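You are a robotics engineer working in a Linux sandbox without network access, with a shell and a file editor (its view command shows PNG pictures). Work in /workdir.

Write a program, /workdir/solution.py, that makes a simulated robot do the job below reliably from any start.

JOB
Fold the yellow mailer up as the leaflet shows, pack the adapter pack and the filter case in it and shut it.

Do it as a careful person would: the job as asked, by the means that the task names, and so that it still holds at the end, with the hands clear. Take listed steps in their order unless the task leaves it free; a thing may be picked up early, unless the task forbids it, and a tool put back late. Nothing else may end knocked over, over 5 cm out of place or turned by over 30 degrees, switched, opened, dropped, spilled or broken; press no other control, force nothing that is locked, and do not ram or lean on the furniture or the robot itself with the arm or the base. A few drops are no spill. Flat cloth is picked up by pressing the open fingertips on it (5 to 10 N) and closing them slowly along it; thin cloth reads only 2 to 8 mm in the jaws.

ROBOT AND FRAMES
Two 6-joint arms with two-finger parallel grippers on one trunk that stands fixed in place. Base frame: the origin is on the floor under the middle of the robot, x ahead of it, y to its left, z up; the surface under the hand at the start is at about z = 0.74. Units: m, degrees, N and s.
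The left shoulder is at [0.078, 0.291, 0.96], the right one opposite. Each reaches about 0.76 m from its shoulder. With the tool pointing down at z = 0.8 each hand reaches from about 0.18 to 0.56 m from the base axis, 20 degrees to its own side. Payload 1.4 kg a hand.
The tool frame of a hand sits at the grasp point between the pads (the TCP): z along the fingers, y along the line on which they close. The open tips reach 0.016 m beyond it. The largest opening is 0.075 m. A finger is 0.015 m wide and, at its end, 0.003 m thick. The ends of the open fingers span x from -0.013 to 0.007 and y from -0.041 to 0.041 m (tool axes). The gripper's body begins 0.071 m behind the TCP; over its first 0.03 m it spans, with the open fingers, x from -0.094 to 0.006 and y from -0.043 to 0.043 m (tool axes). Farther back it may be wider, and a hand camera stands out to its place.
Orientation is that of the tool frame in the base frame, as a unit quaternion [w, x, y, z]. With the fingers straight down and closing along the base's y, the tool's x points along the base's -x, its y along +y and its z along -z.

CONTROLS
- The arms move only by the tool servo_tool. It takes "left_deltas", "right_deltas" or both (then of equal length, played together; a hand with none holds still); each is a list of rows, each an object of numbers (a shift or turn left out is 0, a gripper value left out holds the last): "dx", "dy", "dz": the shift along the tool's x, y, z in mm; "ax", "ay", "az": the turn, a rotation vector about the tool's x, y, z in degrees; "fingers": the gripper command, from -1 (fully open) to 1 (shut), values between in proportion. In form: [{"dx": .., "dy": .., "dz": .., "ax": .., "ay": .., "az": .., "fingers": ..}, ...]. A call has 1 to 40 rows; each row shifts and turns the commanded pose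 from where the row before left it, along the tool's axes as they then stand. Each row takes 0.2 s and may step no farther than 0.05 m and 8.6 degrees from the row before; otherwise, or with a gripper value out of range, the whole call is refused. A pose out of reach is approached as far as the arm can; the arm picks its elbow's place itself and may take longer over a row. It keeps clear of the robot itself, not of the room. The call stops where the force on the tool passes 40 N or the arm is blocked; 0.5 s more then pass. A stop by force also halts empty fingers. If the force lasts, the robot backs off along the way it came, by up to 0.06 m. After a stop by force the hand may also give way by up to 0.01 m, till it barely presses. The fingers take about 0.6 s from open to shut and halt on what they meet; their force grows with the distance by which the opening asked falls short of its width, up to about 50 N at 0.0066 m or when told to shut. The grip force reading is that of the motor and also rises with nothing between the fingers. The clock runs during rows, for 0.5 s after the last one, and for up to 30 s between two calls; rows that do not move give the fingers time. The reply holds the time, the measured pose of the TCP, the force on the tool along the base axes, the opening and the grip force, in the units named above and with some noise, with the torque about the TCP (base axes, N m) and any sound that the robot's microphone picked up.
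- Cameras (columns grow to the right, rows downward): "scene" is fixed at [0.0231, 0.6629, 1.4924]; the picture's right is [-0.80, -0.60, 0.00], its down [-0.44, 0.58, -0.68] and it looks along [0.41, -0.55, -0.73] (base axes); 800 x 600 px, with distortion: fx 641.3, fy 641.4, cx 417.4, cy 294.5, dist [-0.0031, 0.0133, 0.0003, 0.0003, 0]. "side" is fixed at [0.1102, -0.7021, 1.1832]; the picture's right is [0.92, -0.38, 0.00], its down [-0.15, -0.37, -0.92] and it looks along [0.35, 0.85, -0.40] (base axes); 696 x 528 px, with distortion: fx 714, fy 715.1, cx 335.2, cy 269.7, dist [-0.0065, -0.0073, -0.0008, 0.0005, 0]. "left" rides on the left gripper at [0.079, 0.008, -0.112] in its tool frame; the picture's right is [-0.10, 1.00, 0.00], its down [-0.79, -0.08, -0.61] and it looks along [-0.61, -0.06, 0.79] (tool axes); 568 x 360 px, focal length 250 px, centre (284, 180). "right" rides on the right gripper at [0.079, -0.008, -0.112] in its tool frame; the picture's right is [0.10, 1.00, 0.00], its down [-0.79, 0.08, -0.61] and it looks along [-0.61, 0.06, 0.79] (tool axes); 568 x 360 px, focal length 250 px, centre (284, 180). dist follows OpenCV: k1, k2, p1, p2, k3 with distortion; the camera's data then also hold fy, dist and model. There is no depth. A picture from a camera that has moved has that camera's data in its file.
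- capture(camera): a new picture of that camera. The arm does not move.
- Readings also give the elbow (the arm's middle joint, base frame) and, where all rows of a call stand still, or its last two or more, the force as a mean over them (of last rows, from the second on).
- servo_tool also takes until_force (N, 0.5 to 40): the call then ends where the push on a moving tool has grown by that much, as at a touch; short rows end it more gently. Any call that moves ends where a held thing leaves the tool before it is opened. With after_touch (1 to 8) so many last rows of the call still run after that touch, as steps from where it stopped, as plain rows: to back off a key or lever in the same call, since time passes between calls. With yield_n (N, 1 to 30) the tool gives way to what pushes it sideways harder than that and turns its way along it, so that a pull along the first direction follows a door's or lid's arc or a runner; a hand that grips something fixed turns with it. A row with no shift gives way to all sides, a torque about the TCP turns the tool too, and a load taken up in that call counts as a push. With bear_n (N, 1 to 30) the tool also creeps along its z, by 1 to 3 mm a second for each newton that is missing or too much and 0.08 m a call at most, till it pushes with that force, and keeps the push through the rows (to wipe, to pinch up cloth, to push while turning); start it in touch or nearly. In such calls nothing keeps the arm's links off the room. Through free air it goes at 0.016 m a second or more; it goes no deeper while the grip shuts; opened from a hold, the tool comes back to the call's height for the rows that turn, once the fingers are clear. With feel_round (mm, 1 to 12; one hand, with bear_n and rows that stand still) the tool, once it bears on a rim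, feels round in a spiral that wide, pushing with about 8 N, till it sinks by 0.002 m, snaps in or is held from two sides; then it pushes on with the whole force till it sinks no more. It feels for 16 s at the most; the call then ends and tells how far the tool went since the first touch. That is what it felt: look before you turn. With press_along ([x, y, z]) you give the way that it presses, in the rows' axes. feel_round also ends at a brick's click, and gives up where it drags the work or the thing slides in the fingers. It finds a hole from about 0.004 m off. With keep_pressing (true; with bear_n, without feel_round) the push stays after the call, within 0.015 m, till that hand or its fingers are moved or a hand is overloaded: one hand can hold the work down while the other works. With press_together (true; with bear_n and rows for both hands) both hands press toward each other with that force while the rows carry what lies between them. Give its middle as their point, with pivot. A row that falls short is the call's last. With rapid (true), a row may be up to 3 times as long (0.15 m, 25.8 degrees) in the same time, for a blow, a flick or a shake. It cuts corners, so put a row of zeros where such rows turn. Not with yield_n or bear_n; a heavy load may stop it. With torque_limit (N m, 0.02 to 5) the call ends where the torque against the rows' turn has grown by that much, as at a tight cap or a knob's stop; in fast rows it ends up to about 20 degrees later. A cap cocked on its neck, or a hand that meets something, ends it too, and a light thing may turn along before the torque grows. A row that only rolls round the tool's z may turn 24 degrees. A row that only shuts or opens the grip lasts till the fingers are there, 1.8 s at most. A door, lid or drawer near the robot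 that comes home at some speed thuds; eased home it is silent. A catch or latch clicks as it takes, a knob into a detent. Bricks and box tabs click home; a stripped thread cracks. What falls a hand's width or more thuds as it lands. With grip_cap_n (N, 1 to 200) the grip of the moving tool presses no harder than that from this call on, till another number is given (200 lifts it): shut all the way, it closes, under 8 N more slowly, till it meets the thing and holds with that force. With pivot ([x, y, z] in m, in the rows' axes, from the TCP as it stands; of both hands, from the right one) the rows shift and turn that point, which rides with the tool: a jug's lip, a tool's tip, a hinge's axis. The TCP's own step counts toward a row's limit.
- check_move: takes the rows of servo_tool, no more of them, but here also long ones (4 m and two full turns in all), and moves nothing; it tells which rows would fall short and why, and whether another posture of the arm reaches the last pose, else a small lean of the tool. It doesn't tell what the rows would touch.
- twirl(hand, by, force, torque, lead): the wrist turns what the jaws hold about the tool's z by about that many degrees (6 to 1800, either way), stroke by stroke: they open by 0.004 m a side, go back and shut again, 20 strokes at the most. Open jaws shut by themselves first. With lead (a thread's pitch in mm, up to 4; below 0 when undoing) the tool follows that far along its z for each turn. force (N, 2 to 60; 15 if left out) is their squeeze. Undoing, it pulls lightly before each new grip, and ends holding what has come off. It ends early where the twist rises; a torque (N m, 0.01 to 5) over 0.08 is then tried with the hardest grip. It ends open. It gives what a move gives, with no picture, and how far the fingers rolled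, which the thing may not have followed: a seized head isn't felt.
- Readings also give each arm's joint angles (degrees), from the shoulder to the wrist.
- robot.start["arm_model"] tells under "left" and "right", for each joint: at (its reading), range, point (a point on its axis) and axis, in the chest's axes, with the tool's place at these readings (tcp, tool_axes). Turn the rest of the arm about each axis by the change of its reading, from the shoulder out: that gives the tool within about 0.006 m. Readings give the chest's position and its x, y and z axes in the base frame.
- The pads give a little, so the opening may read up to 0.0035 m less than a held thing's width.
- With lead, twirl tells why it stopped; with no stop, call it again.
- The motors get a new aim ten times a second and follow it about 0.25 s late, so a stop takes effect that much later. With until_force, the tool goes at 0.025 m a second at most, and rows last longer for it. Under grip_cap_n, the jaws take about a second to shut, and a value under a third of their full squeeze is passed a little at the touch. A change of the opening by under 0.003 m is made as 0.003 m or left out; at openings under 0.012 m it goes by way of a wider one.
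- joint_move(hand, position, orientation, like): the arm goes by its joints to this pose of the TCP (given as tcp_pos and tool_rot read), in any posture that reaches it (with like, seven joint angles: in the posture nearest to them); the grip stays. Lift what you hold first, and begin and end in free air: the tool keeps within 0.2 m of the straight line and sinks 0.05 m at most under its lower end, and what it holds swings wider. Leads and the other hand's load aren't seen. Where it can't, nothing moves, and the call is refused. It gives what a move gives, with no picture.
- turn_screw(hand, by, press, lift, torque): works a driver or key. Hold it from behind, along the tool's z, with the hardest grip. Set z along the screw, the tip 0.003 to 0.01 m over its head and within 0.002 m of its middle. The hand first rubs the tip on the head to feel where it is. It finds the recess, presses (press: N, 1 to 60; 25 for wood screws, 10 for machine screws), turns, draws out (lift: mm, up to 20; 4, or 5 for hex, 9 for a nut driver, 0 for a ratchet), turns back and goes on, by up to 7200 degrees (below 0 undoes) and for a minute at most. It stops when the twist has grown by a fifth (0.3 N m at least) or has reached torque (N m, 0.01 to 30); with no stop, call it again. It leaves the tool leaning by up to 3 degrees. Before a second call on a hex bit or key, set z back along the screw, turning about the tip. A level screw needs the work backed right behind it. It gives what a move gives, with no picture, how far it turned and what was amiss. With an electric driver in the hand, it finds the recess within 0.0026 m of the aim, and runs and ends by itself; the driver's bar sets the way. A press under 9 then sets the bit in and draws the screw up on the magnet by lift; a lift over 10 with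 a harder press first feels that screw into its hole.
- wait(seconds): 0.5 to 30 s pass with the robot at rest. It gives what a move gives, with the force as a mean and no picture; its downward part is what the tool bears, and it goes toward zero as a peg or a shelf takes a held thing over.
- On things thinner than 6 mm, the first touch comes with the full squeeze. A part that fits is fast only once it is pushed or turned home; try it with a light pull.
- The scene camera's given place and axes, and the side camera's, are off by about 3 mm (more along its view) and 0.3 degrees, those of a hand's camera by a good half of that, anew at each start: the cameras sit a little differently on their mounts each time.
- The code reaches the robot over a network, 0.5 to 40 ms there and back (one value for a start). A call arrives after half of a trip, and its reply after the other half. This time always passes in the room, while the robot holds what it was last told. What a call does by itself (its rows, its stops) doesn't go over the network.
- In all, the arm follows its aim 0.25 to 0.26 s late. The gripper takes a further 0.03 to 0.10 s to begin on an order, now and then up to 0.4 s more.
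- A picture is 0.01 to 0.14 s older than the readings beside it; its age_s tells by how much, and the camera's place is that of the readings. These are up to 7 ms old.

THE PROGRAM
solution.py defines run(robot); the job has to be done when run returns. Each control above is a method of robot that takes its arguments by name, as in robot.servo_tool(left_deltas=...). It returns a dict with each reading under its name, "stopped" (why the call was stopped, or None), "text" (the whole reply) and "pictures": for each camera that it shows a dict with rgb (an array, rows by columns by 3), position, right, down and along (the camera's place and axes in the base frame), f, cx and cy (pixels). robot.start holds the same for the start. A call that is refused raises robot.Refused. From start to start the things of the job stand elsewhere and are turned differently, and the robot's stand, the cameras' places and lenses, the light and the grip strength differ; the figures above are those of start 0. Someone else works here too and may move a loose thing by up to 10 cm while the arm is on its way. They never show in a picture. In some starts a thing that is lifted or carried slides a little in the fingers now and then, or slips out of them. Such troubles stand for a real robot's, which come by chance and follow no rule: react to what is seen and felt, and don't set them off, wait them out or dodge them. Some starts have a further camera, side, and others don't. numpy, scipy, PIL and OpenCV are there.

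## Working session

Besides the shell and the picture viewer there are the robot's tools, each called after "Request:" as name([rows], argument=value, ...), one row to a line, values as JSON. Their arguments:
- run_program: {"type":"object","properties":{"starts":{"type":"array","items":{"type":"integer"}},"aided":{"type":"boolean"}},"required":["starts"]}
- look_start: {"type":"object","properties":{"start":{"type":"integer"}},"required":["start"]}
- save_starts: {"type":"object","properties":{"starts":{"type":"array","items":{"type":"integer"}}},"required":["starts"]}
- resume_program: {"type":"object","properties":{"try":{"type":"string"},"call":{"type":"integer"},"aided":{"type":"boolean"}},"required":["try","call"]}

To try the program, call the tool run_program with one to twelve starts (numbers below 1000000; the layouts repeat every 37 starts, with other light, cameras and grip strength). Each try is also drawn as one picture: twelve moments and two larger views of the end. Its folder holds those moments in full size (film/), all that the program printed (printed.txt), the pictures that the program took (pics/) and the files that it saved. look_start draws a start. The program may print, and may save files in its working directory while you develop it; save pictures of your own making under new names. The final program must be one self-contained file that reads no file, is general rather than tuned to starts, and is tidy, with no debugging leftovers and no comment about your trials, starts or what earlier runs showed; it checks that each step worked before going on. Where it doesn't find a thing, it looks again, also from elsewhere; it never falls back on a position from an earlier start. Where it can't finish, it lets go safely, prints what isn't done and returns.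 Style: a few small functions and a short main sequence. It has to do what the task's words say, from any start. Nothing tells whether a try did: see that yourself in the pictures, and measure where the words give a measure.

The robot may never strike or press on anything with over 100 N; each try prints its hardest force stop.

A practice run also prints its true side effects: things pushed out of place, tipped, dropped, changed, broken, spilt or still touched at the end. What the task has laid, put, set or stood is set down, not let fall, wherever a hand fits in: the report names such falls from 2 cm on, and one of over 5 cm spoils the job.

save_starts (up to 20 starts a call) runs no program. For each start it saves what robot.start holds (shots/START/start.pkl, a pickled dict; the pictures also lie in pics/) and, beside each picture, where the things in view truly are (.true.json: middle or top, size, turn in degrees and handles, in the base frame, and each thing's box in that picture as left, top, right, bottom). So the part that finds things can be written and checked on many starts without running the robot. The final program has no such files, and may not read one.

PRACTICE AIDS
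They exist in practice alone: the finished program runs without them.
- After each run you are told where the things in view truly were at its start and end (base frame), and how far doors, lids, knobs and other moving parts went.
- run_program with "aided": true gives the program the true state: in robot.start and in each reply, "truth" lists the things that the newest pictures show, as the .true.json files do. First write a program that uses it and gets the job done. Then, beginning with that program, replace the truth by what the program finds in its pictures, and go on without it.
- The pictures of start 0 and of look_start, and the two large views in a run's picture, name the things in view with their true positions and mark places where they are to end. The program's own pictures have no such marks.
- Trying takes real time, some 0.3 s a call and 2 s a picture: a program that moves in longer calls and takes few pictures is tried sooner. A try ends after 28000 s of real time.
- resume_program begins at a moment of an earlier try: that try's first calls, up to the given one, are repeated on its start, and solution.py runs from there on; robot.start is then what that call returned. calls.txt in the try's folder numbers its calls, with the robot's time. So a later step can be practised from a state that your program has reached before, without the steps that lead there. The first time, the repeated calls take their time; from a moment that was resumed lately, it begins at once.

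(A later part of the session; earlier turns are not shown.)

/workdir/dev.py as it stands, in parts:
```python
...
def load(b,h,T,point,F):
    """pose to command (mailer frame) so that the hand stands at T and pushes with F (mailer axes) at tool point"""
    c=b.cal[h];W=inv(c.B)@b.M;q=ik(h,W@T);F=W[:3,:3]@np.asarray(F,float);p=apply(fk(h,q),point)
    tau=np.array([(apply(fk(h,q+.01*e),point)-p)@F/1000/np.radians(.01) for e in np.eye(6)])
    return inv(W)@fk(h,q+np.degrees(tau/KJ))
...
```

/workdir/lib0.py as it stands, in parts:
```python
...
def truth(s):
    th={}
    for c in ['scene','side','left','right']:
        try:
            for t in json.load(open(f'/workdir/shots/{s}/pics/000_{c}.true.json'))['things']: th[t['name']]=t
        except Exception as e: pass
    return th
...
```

View /workdir/start0/pics/000_scene.png

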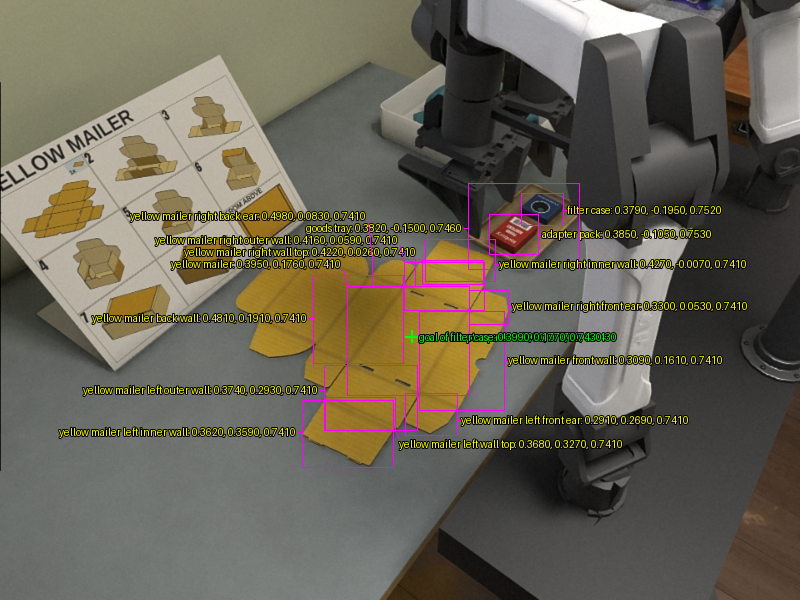

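View /workdir/v/top0.png

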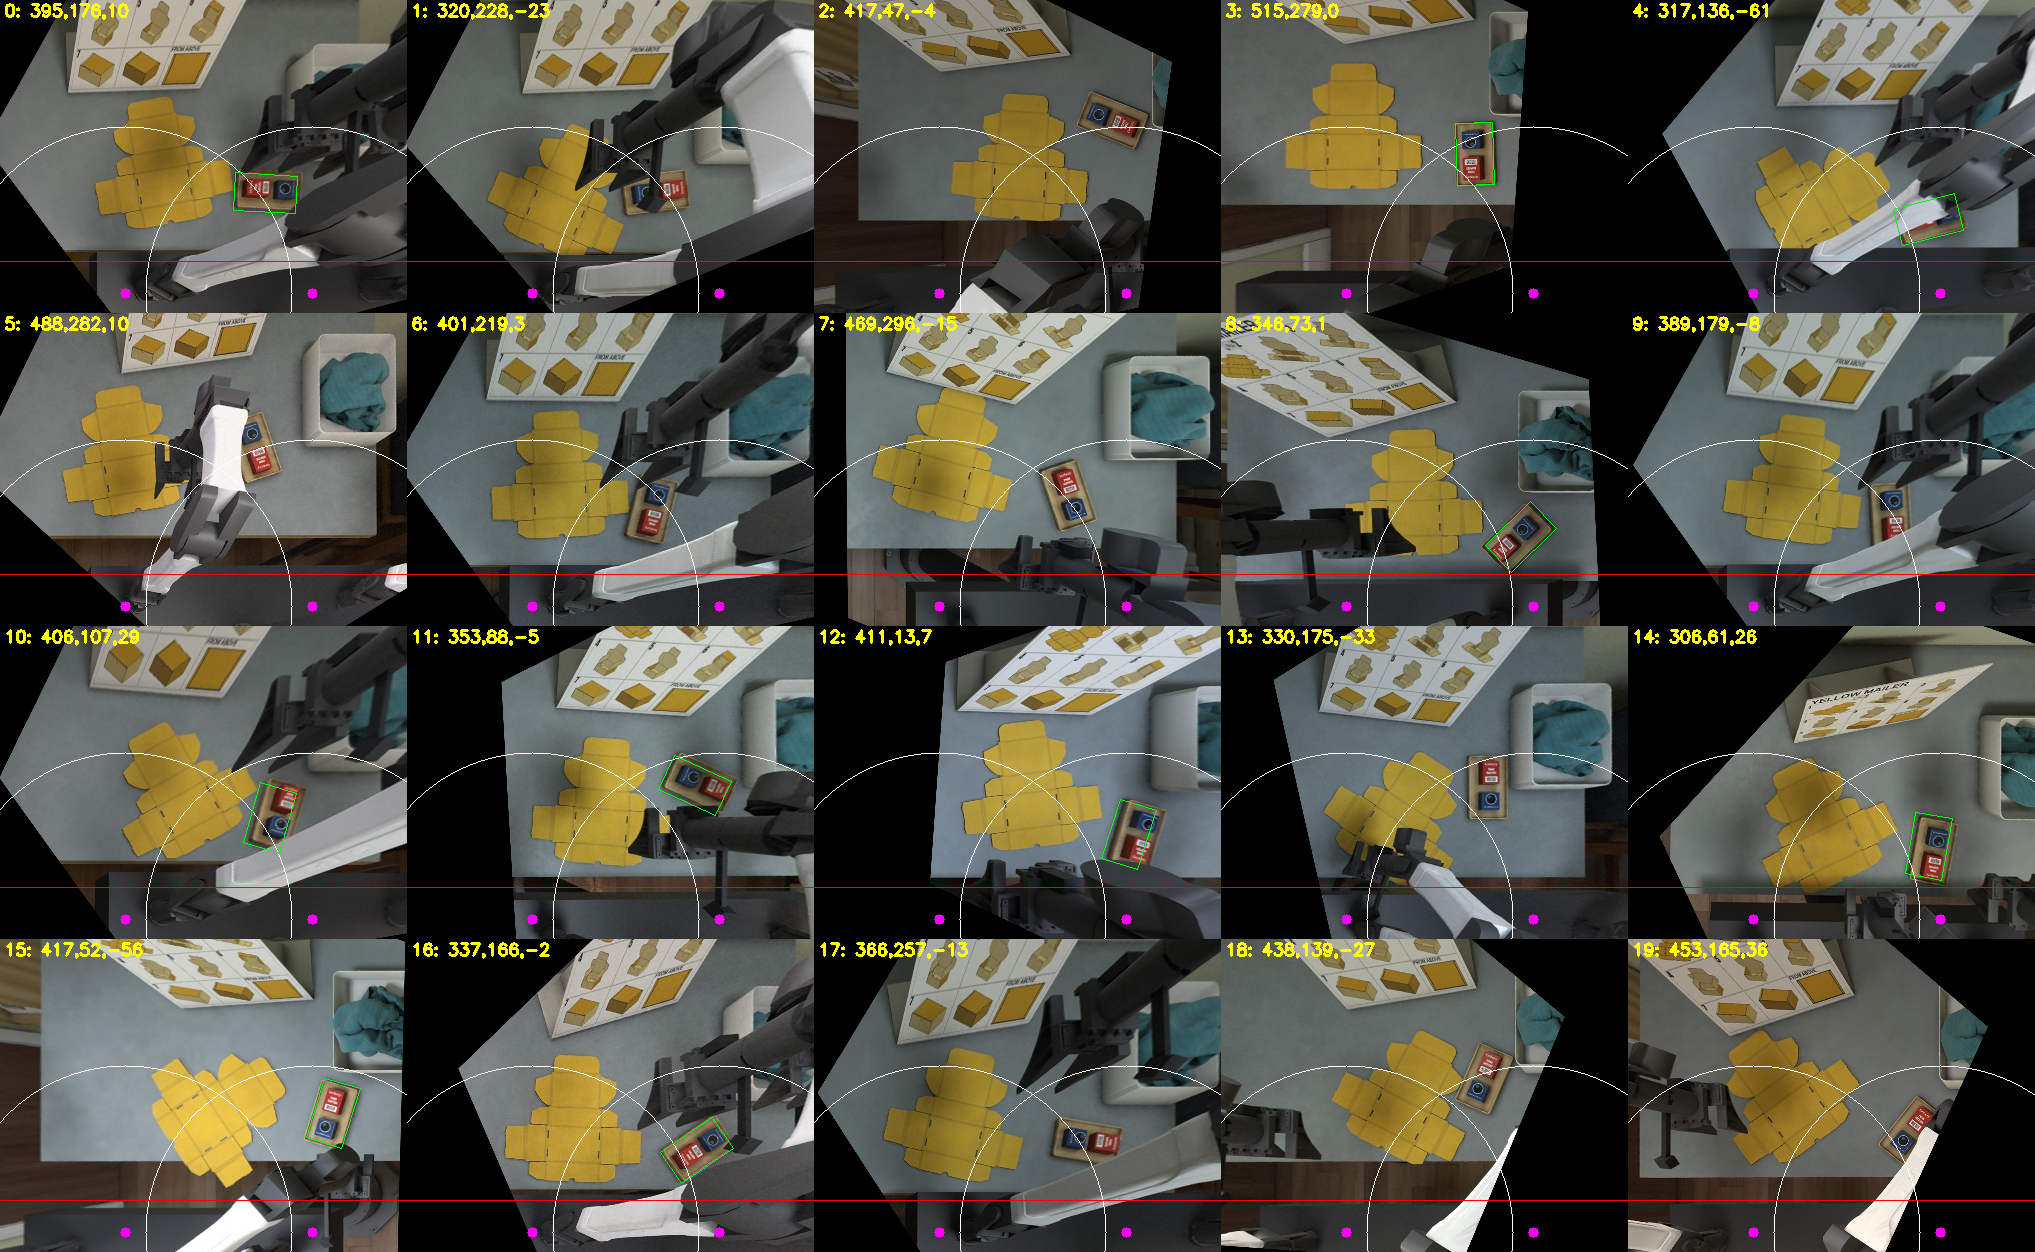

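```bash
cd /workdir; ls v; cat lib0.py; cat blank0.py; cat caps.py; cat tab.py; python tab.py | head -50
```

```text
a.png
b.png
c.png
r2.png
r26.png
r7.png
top0.png
top1.png
import json,pickle,numpy as np,cv2
def truth(s):
    th={}
    for c in ['scene','side','left','right']:
        try:
            for t in json.load(open(f'/workdir/shots/{s}/pics/000_{c}.true.json'))['things']: th[t['name']]=t
        except Exception as e: pass
    return th
def start(s): return pickle.load(open(f'/workdir/shots/{s}/start.pkl','rb'))
def project(cam,P):
    P=np.asarray(P,float)-cam['position']
    x,y,z=P@cam['right'],P@cam['down'],P@cam['along']
    x=x/z;y=y/z
    if 'dist' in cam:
        k1,k2,p1,p2,k3=cam['dist'];r=x*x+y*y
        g=1+k1*r+k2*r*r+k3*r**3
        x,y=x*g+2*p1*x*y+p2*(r+2*x*x),y*g+p1*(r+2*y*y)+2*p2*x*y
    return np.stack([cam['cx']+cam['f']*x,cam['cy']+cam.get('fy',cam['f'])*y],-1)
def mpose(th):
    # least squares pose from all parts
    m=th['yellow mailer'];return np.array(m['centre']),np.radians(m['yaw']+90)
import numpy as np,cv2
from kin import *
from scipy.ndimage import map_coordinates
from scipy.optimize import least_squares
HALF=[(-106.5,0),(-109.7,7.8),(-117.5,11),(-117.5,85),(-115.5,85.5),(-114,113),(-99.5,137.5),(-63,137.5),(-59,133),(-59,88),(-57.5,88),(-57.5,149.5),(-54,149.5),(-51,216),(-41,216),(-38,219.5),(-22,219.5),(-19,216),
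      (19,216),(22,219.5),(38,219.5),(41,216),(51,216),(54,149.5),(57.5,149.5),(57.5,88),(59,88),(59,133),(63,137.5),(99.5,137.5),(114,113),(115.5,85.5),(118,85),(119,78),(121.5,89),(127,99),(138,111),(152,121),(170,130),(203,130),(221,77.5),(227.5,77.5),(227.5,73),(264,72.5),(273,70),(279,64),(281.5,55),(281.5,0)]
OUT=np.array(HALF+[(x,-y) for x,y in HALF[-2:0:-1]],float)
def yellowness(rgb):
    f=cv2.GaussianBlur(rgb.astype(np.float32),(0,0),0.7)
    return (np.minimum(f[...,0],f[...,1]*1.25)-f[...,2])/(f[...,0]+f[...,1]+30)*2
def campose(cam): return pose(np.array(cam['position'])*1000,Rot.from_matrix(np.array([cam['right'],cam['down'],cam['along']]).T).as_matrix())
def proj(cam,P):
    z=np.maximum(P[...,2],1);x=P[...,0]/z;y=P[...,1]/z
    if 'dist' in cam:
        k1,k2,p1,p2,k3=cam['dist'];r=x*x+y*y
        g=1+k1*r+k2*r*r+k3*r**3
        x,y=x*g+2*p1*x*y+p2*(r+2*x*x),y*g+p1*(r+2*y*y)+2*p2*x*y
    return np.stack([cam['cx']-.5+cam['f']*x,cam['cy']-.5+cam.get('fy',cam['f'])*y],-1)
def samples(step=4):
    P=[];N=[]
    for a,b in zip(OUT,np.roll(OUT,-1,0)):
        L=np.linalg.norm(b-a)
        if L<8 or (abs(a[0]-b[0])<.1 and 57<abs(a[0])<60): continue
        d=(b-a)/L
        for t in np.arange(3,L-2,step): P.append([*(a+t*d),0]);N.append([-d[1],d[0],0])
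    return np.array(P),np.array(N)
SP,SN=samples()
def delta(v): return pose(v[:3],Rot.from_rotvec(v[3:],degrees=True).as_matrix())
def edges(cam,Yl,C,reach):
    """C: blank -> camera"""
    Pc=apply(C,SP);u=proj(cam,Pc);t=proj(cam,apply(C,SP+np.cross(SN,Z)))-u;n=np.stack([-t[:,1],t[:,0]],1);n/=np.linalg.norm(n,axis=1)[:,None]+1e-9
    n*=np.sign(((proj(cam,apply(C,SP+SN))-u)*n).sum(1))[:,None]
    s=np.arange(-reach-3,reach+3.1,.5);q=u[:,None]+s[None,:,None]*n[:,None]
    H,W=Yl.shape;ok=(Pc[:,2]>20)&(q[...,0].min(1)>0)&(q[...,0].max(1)<W-1)&(q[...,1].min(1)>0)&(q[...,1].max(1)<H-1)
    G=cam['rgb'].astype(np.float32)
    prof=map_coordinates(Yl,[q[...,1],q[...,0]],order=1,mode='nearest');br=map_coordinates(G[...,2],[q[...,1],q[...,0]],order=1,mode='nearest')
    rb=map_coordinates((G[...,0]+G[...,1])/2-G[...,2],[q[...,1],q[...,0]],order=1,mode='nearest')
    g=rb[:,4:-8]-rb[:,8:-4];k=np.argmax(g*(1-.3*np.abs(s[6:-6])/reach),1);i=np.arange(len(k));k=k+6
    ok&=(prof[i,k-5]>.4)&(prof[i,k+6]<.25)
    hi=rb[i,k-5];lo=rb[i,k+5];w=np.stack([rb[i,k+j] for j in range(-4,5)],1)
    off=s[k]-2.25+.5*np.clip((w-lo[:,None])/(hi-lo+1e-6)[:,None],0,1).sum(1)
    return ok,u+off[:,None]*n,n
def fit(cam,C,sched=(30,20,12,8,5,3,3)):
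    Yl=yellowness(cam['rgb'])
    for reach in sched:
        ok,u,n=edges(cam,Yl,C,reach)
        f=lambda v:((proj(cam,apply(delta(v)@C,SP[ok]))-u[ok])*n[ok]).sum(1)
        r=least_squares(f,np.zeros(6),loss='cauchy',f_scale=reach/6);C=delta(r.x)@C
    return C,ok.sum(),np.median(np.abs(r.fun))
def draw(cam,C):
    im=cam['rgb'][...,::-1].copy();cv2.polylines(im,[np.round(proj(cam,apply(C,OUT@np.eye(2,3)))*16).astype(np.int32)],True,(255,0,255),1,cv2.LINE_AA,4);return im
import pickle,re
from kin import *
from scipy.optimize import least_squares

# link, a(3), b(3), r, finger flag
C0=[(1,0,0,20,0,0,250,40,0),(2,0,0,0,40,0,60,42,0),(2,40,0,60,235,0,60,30,0),(3,0,-10,0,0,10,0,32,0),(3,10,0,10,60,0,55,28,0),(3,74,0,45,74,0,65,28,0),(4,0,0,0,30,0,0,29,0),(5,30,0,0,70,0,0,29,0),
 (6,-82,-30,-92,-82,30,-92,15,0),(6,-8,-32,-82,-8,32,-82,12,0),(6,-15,0,-118,70,0,-114,7,0),(6,79,0,-112,79,1,-112,18,0),
 (6,-3,2,12,-3,8,-60,5,1),(6,-3,-2,12,-3,-8,-60,5,-1),(6,-6,2,10,-50,8,-55,5,1),(6,-6,-2,10,-50,-8,-55,5,-1),(6,-50,8,-55,-90,8,-66,7,1),(6,-50,-8,-55,-90,-8,-66,7,-1)]
C0=np.array(C0,float)
def segdist(a,b,c,d):
    u=b-a;v=d-c;w=a-c
    A=(u*u).sum(-1)+1e-9;B=(u*v).sum(-1);C=(v*v).sum(-1)+1e-9;D=(u*w).sum(-1);E=(v*w).sum(-1)
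    s=np.clip((B*E-C*D)/(A*C-B*B+1e-9),0,1);t=np.clip((B*s+E)/C,0,1);s=np.clip((B*t-D)/A,0,1)
    return np.linalg.norm(w+s[...,None]*u-t[...,None]*v,axis=-1)
def place(ch,g,C):
    T=ch[:,C[:,0].astype(int)];sh=np.zeros((len(ch),len(C),3));sh[...,1]=C[:,8]*(1-g[:,None])/2*37.5
    f=lambda p:np.einsum('nkij,nkj->nki',T[...,:3,:3],p+sh)+T[...,:3,3]
    return f(C[:,1:4]),f(C[:,4:7])
if __name__=='__main__':
    o=pickle.load(open('runs/013_start34/keep.pkl','rb'));S=[]
    for e in o:
        m=re.search(r'\(row (\d+): ([^;]*); short by ([\d.]+)',e['t']);P=e['P'];other=np.array(chain('right',ik('right',e['oread'])))
        def add(T,kind,edge): S.append((np.array(chain('left',ik('left',T))),other,e['gl'],e['gr'],kind,edge))
        if not m:
            for k in (15,25,32,39): add(P[k],0,0)
        elif int(m.group(1))>1 and 'meet' in m.group(2):
            k=int(m.group(1))-1;st=np.linalg.norm(P[1][:3,3]-P[0][:3,3])
            add(blend(P[k],P[k-1],min(1,float(m.group(3))*1000/st)*.5+.2),0 if 'other' in m.group(2) else 1,1)
    L=np.array([s[0] for s in S]);R=np.array([s[1] for s in S]);gl,gr,kind,edge=[np.array([s[i] for s in S]) for i in (2,3,4,5)]
    def dist(C,sh):
        a,b=place(L,gl,C);c,d=place(R,gr,C)
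        D=segdist(a[:,:,None],b[:,:,None],c[:,None],d[:,None])-C[:,7][:,None]-C[:,7]
        t=np.linspace(0,1,9)[:,None];p=a[:,2:,None]+t*(b-a)[:,2:,None]
        dx=p[...,0]-sh[0];dz=np.maximum(p[...,2]-sh[2],sh[1]-p[...,2])
        B=(np.hypot(np.maximum(dx,0),np.maximum(dz,0))+np.minimum(np.maximum(dx,dz),0)).min(-1)-C[2:,7]
        return D,B
    def unpack(v):
        C=C0.copy();C[:12,1:8]+=v[:84].reshape(12,7);f=v[84:105].reshape(3,7);C[12::2,1:8]+=f;C[13::2,1:8]+=f*[1,-1,1,1,-1,1,1]
        return C,np.array([135,840,895])+v[105:108]
    def res(v):
        D,B=dist(*unpack(v));d=np.where(kind==0,D.min((1,2)),B.min(1))
        return np.r_[np.where(edge==1,d,np.minimum(d,0))/3,v[:105]/8,v[105:]/30]
    print(np.percentile(res(np.zeros(108))[:len(S)][(edge==1)&(kind==0)]*3,[0,10,30,50,70,90,100]))
    r=least_squares(res,np.zeros(108),loss='soft_l1',max_nfev=60);C,sh=unpack(r.x);print(C,sh)
    e=r.fun[:len(S)]*3
    for k in (0,1): print(np.percentile(e[(edge==1)&(kind==k)],[0,5,30,50,70,95,100]))
    print(np.sort(e[edge==0])[:8])
    D,B=dist(C,sh);import collections
    print(collections.Counter([int(i) for n in np.where((edge==1)&(kind==0))[0] for i in np.unravel_index(D[n].argmin(),D[n].shape)]))
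    pickle.dump((C,sh),open('caps.pkl','wb'))
import json,glob,pickle,numpy as np
names=set()
for s in range(37):
    th={}
    for c in ['scene','side','left','right']:
        try:
            for t in json.load(open(f'shots/{s}/pics/000_{c}.true.json'))['things']: th[t['name']]=t
        except Exception as e: pass
    d=pickle.load(open(f'shots/{s}/start.pkl','rb'))
    m=th['yellow mailer'];i=th['yellow mailer inside']
    names|=set(th)
    g=[(k[:4],v['centre'][:2],v['yaw']) for k,v in th.items() if 'mailer' not in k and 'size' in v]
    print(s,m['centre'],m['yaw'],len(d['pictures']),g, np.round(d['pictures']['scene']['position'],2), set([tuple(m['size'])]) if m['size']!=[0.176, 0.113, 0.003] else '')
print(names)
0 [0.395, 0.176, 0.741] -80.0 4 [('adap', [0.385, -0.105], -3.0), ('filt', [0.379, -0.195], -3.0), ('good', [0.382, -0.15], -3.0)] [0.02 0.66 1.49] 
1 [0.32, 0.228, 0.741] -113.0 4 [('adap', [0.388, -0.13], -173.0), ('filt', [0.376, -0.041], -173.0)] [0.04 0.65 1.48] 
2 [0.417, 0.047, 0.741] -94.0 4 [('adap', [0.597, -0.298], 158.0), ('filt', [0.631, -0.215], 158.0)] [ 0.37 -0.78  1.53] 
3 [0.515, 0.279, 0.741] -90.0 4 [('adap', [0.462, -0.115], 92.0), ('filt', [0.552, -0.112], 92.0), ('good', [0.507, -0.113], 92.0)] [ 0.54 -0.78  1.48] 
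4 [0.317, 0.136, 0.741] -151.0 4 [('adap', [0.286, -0.217], 14.0), ('filt', [0.308, -0.305], 14.0), ('good', [0.297, -0.261], 14.0)] [-0.13  0.84  1.65] 
5 [0.488, 0.282, 0.741] -80.0 4 [('adap', [0.527, -0.118], 108.0), ('filt', [0.612, -0.089], 108.0)] [-0.15  0.61  1.9 ] 
6 [0.401, 0.219, 0.741] -87.0 4 [('adap', [0.326, -0.053], 76.0), ('filt', [0.414, -0.075], 76.0)] [0.   0.72 1.45] 
7 [0.469, 0.296, 0.741] -105.0 4 [('adap', [0.456, -0.083], -72.0), ('filt', [0.371, -0.111], -72.0), ('wash', [0.675, -0.328], 180.0)] [0.5  0.76 1.57] 
8 [0.346, 0.073, 0.741] -89.0 4 [('adap', [0.252, -0.227], 44.0), ('filt', [0.314, -0.291], 44.0), ('good', [0.283, -0.259], 44.0)] [ 0.36 -1.01  1.67] 
9 [0.389, 0.179, 0.741] -98.0 4 [('adap', [0.305, -0.13], 93.0), ('filt', [0.394, -0.126], 93.0)] [-0.01  0.66  1.44] 
10 [0.406, 0.107, 0.741] -61.0 4 [('adap', [0.429, -0.177], -106.0), ('filt', [0.343, -0.152], -106.0), ('good', [0.386, -0.164], -106.0)] [-0.02  0.74  1.35] 
11 [0.353, 0.088, 0.741] -95.0 4 [('adap', [0.471, -0.262], 155.0), ('filt', [0.509, -0.18], 155.0), ('good', [0.49, -0.221], 155.0)] [0.38 0.63 1.46] 
12 [0.411, 0.013, 0.741] -83.0 4 [('adap', [0.29, -0.295], 73.0), ('filt', [0.376, -0.321], 73.0), ('good', [0.333, -0.308], 73.0)] [0.55 0.81 1.35] 
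13 [0.33, 0.175, 0.741] -123.0 4 [('adap', [0.526, -0.135], -90.0), ('filt', [0.436, -0.135], -90.0)] [0.32 0.62 1.61] 
14 [0.306, 0.061, 0.741] -64.0 4 [('adap', [0.251, -0.255], 80.0), ('filt', [0.34, -0.271], 80.0), ('good', [0.295, -0.263], 80.0)] [0.81 0.37 1.6 ] 
15 [0.417, 0.052, 0.741] -146.0 4 [('adap', [0.485, -0.379], -107.0), ('filt', [0.399, -0.352], -107.0), ('good', [0.442, -0.366], -107.0)] [ 0.48 -1.09  1.8 ] 
16 [0.337, 0.166, 0.741] -92.0 4 [('adap', [0.298, -0.19], 34.0), ('filt', [0.349, -0.264], 34.0), ('good', [0.323, -0.227], 34.0)] [0.08 0.67 1.5 ] 
17 [0.366, 0.257, 0.741] -103.0 4 [('adap', [0.347, -0.202], 171.0), ('filt', [0.362, -0.113], 171.0)] [-0.    0.73  1.39] 
18 [0.438, 0.139, 0.741] -117.0 4 [('adap', [0.598, -0.159], -113.0), ('filt', [0.515, -0.124], -113.0)] [ 0.24 -0.57  1.62] 
19 [0.453, 0.165, 0.741] -54.0 4 [('adap', [0.422, -0.238], -129.0), ('filt', [0.352, -0.181], -129.0)] [ 0.2  -0.56  1.7 ] 
20 [0.402, 0.088, 0.741] -115.0 4 [('adap', [0.421, -0.221], -84.0), ('filt', [0.331, -0.23], -84.0)] [0.05 0.62 1.39] 
21 [0.411, 0.141, 0.741] -121.0 4 [('adap', [0.388, -0.247], 0.0), ('filt', [0.389, -0.337], 0.0), ('good', [0.388, -0.292], 0.0), ('wash', [0.625, -0.528], 180.0)] [-0.43 -0.77  2.22] 
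22 [0.467, 0.064, 0.741] -21.0 4 [('adap', [0.551, -0.239], -69.0), ('filt', [0.466, -0.271], -69.0), ('good', [0.508, -0.255], -69.0)] [0.91 0.58 1.55] 
23 [0.416, 0.181, 0.741] -84.0 4 [('adap', [0.428, -0.169], 6.0), ('filt', [0.437, -0.258], 6.0)] [ 0.2  -0.5   1.67] 
24 [0.452, 0.284, 0.741] -98.0 4 [('adap', [0.433, -0.116], -163.0), ('filt', [0.407, -0.03], -163.0)] [ 0.15 -0.43  1.67] 
25 [0.4, 0.303, 0.741] 140.0 4 [('adap', [0.432, -0.092], -56.0), ('filt', [0.358, -0.142], -56.0)] [-0.04  1.02  1.53] 
26 [0.467, 0.241, 0.741] -67.0 4 [('adap', [0.483, -0.104], -85.0), ('filt', [0.394, -0.112], -85.0)] [0.46 0.66 1.73] 
27 [0.364, 0.107, 0.741] -107.0 4 [('adap', [0.314, -0.3], -177.0), ('filt', [0.31, -0.21], -177.0), ('good', [0.312, -0.255], -177.0)] [-0.26  0.73  1.69] 
28 [0.341, 0.097, 0.741] -92.0 4 [('adap', [0.437, -0.265], 117.0), ('filt', [0.517, -0.224], 117.0)] [0.47 0.68 1.42] 
29 [0.458, 0.245, 0.741] -18.0 4 [('adap', [0.519, -0.089], 100.0), ('filt', [0.608, -0.074], 100.0)] [0.03 0.96 1.77] 
30 [0.437, 0.189, 0.741] -118.0 4 [('adap', [0.453, -0.196], -171.0), ('filt', [0.438, -0.108], -171.0)] [0.09 0.61 1.48] 
31 [0.318, 0.261, 0.741] -56.0 4 [('adap', [0.538, -0.079], -115.0), ('filt', [0.456, -0.041], -115.0)] [0.   1.02 1.71] 
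32 [0.444, 0.1, 0.741] -109.0 4 [('adap', [0.443, -0.251], 126.0), ('filt', [0.516, -0.199], 126.0), ('good', [0.479, -0.225], 126.0)] [ 0.33 -0.67  1.63] 
33 [0.301, 0.151, 0.741] -19.0 4 [('adap', [0.285, -0.273], 26.0), ('filt', [0.325, -0.353], 26.0)] [ 0.61 -0.82  1.39] 
34 [0.371, 0.017, 0.741] -87.0 4 [('adap', [0.537, -0.299], -126.0), ('filt', [0.463, -0.247], -126.0)] [ 0.21 -0.7   1.61] 
35 [0.454, 0.049, 0.741] -121.0 4 [('adap', [0.544, -0.286], 86.0), ('filt', [0.634, -0.292], 86.0)] [0.54 0.67 1.58] 
36 [0.461, 0.185, 0.741] -36.0 4 [('adap', [0.42, -0.226], 169.0), ('filt', [0.438, -0.137], 169.0)] [ 0.54 -0.79  1.45] 
{'yellow mailer left lid wing', 'goods tray', 'yellow mailer right back ear', 'yellow mailer left wall top', 'yellow mailer right lid wing', 'yellow mailer left front ear', 'yellow mailer left outer wall', 'filter case', 'yellow mailer front wall', 'yellow mailer right front ear', 'yellow mailer back wall', 'yellow mailer left back ear', 'yellow mailer inside', 'yellow mailer tuck flap', 'yellow mailer lid', 'washing basket', 'yellow mailer right inner wall', 'adapter pack', 'yellow mailer right outer wall', 'yellow mailer left inner wall', 'teal t-shirt', 'yellow mailer', 'yellow mailer right wall top'}
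```

View /workdir/v/top1.png

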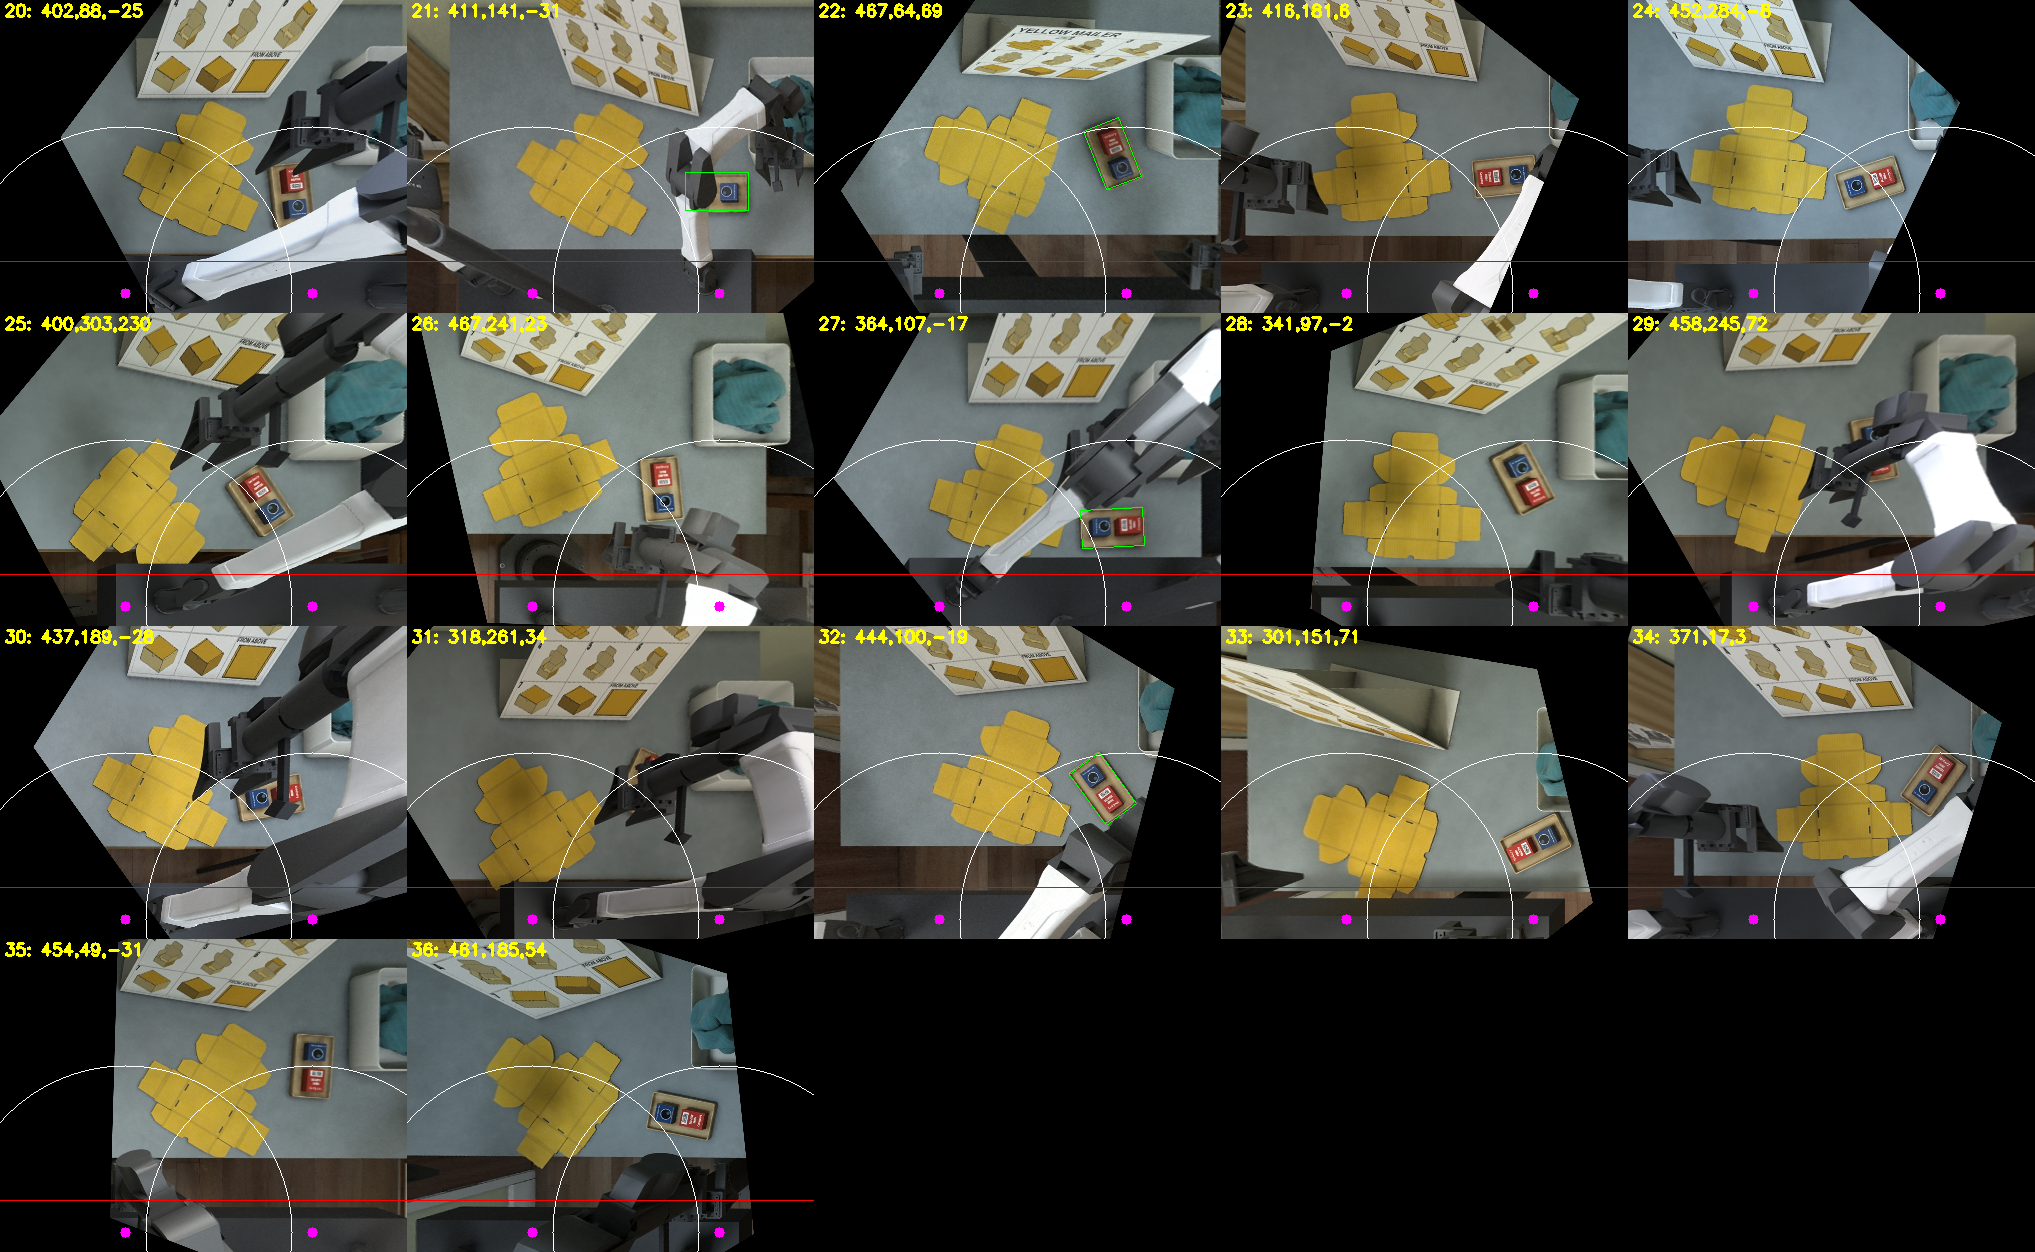

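```bash
cd /workdir; cat start0/pics/000_scene.true.json | python -c "
import json,sys
d=json.load(sys.stdin)
for k in d:
    if k!='things': print(k,d[k])
for t in d['things']: print({k:v for k,v in t.items() if k!='box'})
" | cut -c1-520; ls runs; ls runs/029_start34 runs/029_start34/film
```

```text
003_start0
004_start0
005_start34
006_start34
007_start34
008_start34
009_start34
010_start34
011_start34
012_start34
013_start34
014_start34
015_start34
016_start34
017_start34
018_start34
019_start34
020_start34
021_start34
022_start34
023_start34
024_start34
025_start34
026_start34
027_start34
028_start34
029_start34
runs/029_start34:
calls.txt
film
film.png
log.pkl
printed.txt
solution.py

runs/029_start34/film:
00_40s.png
01_46s.png
02_51s.png
03_63s.png
04_68s.png
05_74s.png
06_79s.png
07_84s.png
08_89s.png
09_104s.png
10_110s.png
11_110s.pngcat: start0/pics/000_scene.true.json: No such file or directory
Traceback (most recent call last):
  File "<string>", line 3, in <module>
    d=json.load(sys.stdin)
json.decoder.JSONDecodeError: Expecting value: line 1 column 1 (char 0)
```

```bash
cd /workdir; python -c "
import lib0
for k,t in lib0.truth(34).items(): print({k:v for k,v in t.items() if k!='box'})
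" | cut -c1-600; cat runs/029_start34/calls.txt | cut -c1-150 | head -60
```

```text
{'name': 'yellow mailer', 'centre': [0.371, 0.017, 0.741], 'size': [0.176, 0.113, 0.003], 'yaw': -87.0, 'tilt': 0, 'foot_top_z': [0.74, 0.743]}
{'name': 'adapter pack', 'centre': [0.537, -0.299, 0.753], 'size': [0.052, 0.072, 0.018], 'yaw': -126.0, 'tilt': 0, 'foot_top_z': [0.744, 0.762]}
{'name': 'yellow mailer inside', 'top': [0.375, 0.017, 0.743], 'size': [0.132, 0.086], 'yaw': -87.0}
{'name': 'filter case', 'centre': [0.463, -0.247, 0.752], 'size': [0.056, 0.056, 0.017], 'yaw': -126.0, 'tilt': 0, 'foot_top_z': [0.744, 0.761]}
{'name': 'yellow mailer front wall', 'centre': [0.284, 0.012, 0.741], 'moves': 'turns', 'axis': [-0.05, 1.0, 0.0], 'pivot': [0.314, 0.014, 0.741], 'now': 0.0, 'shut_open': [90.0, 0.0]}
{'name': 'yellow mailer left front ear', 'centre': [0.279, 0.122, 0.741], 'handles': [[0.282, 0.142, 0.741]], 'moves': 'turns', 'axis': [1.0, 0.05, 0.0], 'pivot': [0.278, 0.097, 0.741], 'now': -0.0, 'shut_open': [90.0, 0.0]}
{'name': 'yellow mailer left outer wall', 'centre': [0.364, 0.136, 0.741], 'moves': 'turns', 'axis': [1.0, 0.05, 0.0], 'pivot': [0.366, 0.105, 0.741], 'now': -0.0, 'shut_open': [90.0, 0.0]}
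{'name': 'yellow mailer right front ear', 'centre': [0.291, -0.097, 0.741], 'handles': [[0.296, -0.116, 0.741]], 'moves': 'turns', 'axis': [-1.0, -0.05, 0.0], 'pivot': [0.288, -0.072, 0.741], 'now': -0.0, 'shut_open': [90.0, 0.0]}
{'name': 'yellow mailer left wall top', 'centre': [0.362, 0.17, 0.741], 'moves': 'turns', 'axis': [1.0, 0.05, 0.0], 'pivot': [0.362, 0.166, 0.741], 'now': 0.0, 'shut_open': [90.0, 0.0]}
{'name': 'yellow mailer left inner wall', 'centre': [0.36, 0.203, 0.741], 'handles': [[0.359, 0.225, 0.741]], 'moves': 'turns', 'axis': [1.0, 0.05, 0.0], 'pivot': [0.362, 0.173, 0.741], 'now': 0.0, 'shut_open': [90.0, 0.0]}
{'name': 'yellow mailer right outer wall', 'centre': [0.377, -0.102, 0.741], 'moves': 'turns', 'axis': [-1.0, -0.05, 0.0], 'pivot': [0.375, -0.071, 0.741], 'now': -0.0, 'shut_open': [90.0, 0.0]}
{'name': 'yellow mailer back wall', 'centre': [0.458, 0.022, 0.741], 'moves': 'turns', 'axis': [0.05, -1.0, 0.0], 'pivot': [0.427, 0.02, 0.741], 'now': -0.0, 'shut_open': [90.0, 0.0]}
{'name': 'yellow mailer left back ear', 'centre': [0.45, 0.132, 0.741], 'handles': [[0.445, 0.151, 0.741]], 'moves': 'turns', 'axis': [1.0, 0.05, 0.0], 'pivot': [0.454, 0.107, 0.741], 'now': 0.0, 'shut_open': [90.0, 0.0]}
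{'name': 'yellow mailer right wall top', 'centre': [0.379, -0.135, 0.741], 'moves': 'turns', 'axis': [-1.0, -0.05, 0.0], 'pivot': [0.379, -0.132, 0.741], 'now': 0.0, 'shut_open': [90.0, 0.0]}
{'name': 'yellow mailer right back ear', 'centre': [0.462, -0.088, 0.741], 'handles': [[0.459, -0.108, 0.741]], 'moves': 'turns', 'axis': [-1.0, -0.05, 0.0], 'pivot': [0.463, -0.063, 0.741], 'now': 0.0, 'shut_open': [90.0, 0.0]}
{'name': 'yellow mailer right inner wall', 'centre': [0.381, -0.169, 0.741], 'handles': [[0.382, -0.191, 0.741]], 'moves': 'turns', 'axis': [-1.0, -0.05, 0.0], 'pivot': [0.379, -0.139, 0.741], 'now': 0.0, 'shut_open': [90.0, 0.0]}
1 0.1 s capture
2 2.0 s servo_tool
3 4.2 s servo_tool
4 5.7 s servo_tool
5 7.3 s servo_tool
6 8.2 s servo_tool
7 9.7 s servo_tool
8 11.6 s servo_tool
9 13.2 s servo_tool
10 14.4 s servo_tool
11 14.4 s capture
12 15.5 s servo_tool
13 16.6 s servo_tool
14 18.8 s servo_tool
15 20.1 s servo_tool
16 21.6 s servo_tool
17 23.3 s servo_tool
18 24.9 s servo_tool
19 26.0 s servo_tool
20 26.7 s servo_tool
21 28.4 s servo_tool
22 29.8 s servo_tool
23 31.3 s servo_tool
24 32.4 s servo_tool
25 34.1 s servo_tool
26 35.7 s servo_tool
27 36.9 s servo_tool
28 37.8 s servo_tool
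29 39.9 s servo_tool
30 41.2 s servo_tool
31 42.7 s servo_tool
32 44.5 s servo_tool
33 45.6 s servo_tool
34 46.9 s servo_tool
35 47.8 s servo_tool
36 50.0 s servo_tool
37 51.4 s servo_tool
38 52.9 s servo_tool
39 54.1 s servo_tool
40 55.2 s servo_tool
41 56.8 s servo_tool
42 58.0 s servo_tool
43 58.9 s servo_tool
44 62.8 s servo_tool
45 64.5 s servo_tool
46 67.0 s servo_tool
47 68.4 s servo_tool
48 70.1 s servo_tool
49 71.8 s servo_tool
50 73.5 s servo_tool
51 75.2 s servo_tool
52 77.0 s servo_tool
53 78.7 s servo_tool
54 80.4 s servo_tool
55 82.1 s servo_tool
56 83.8 s servo_tool
57 85.6 s servo_tool
58 87.3 s servo_tool
59 89.0 s servo_tool
60 90.8 s servo_tool
```

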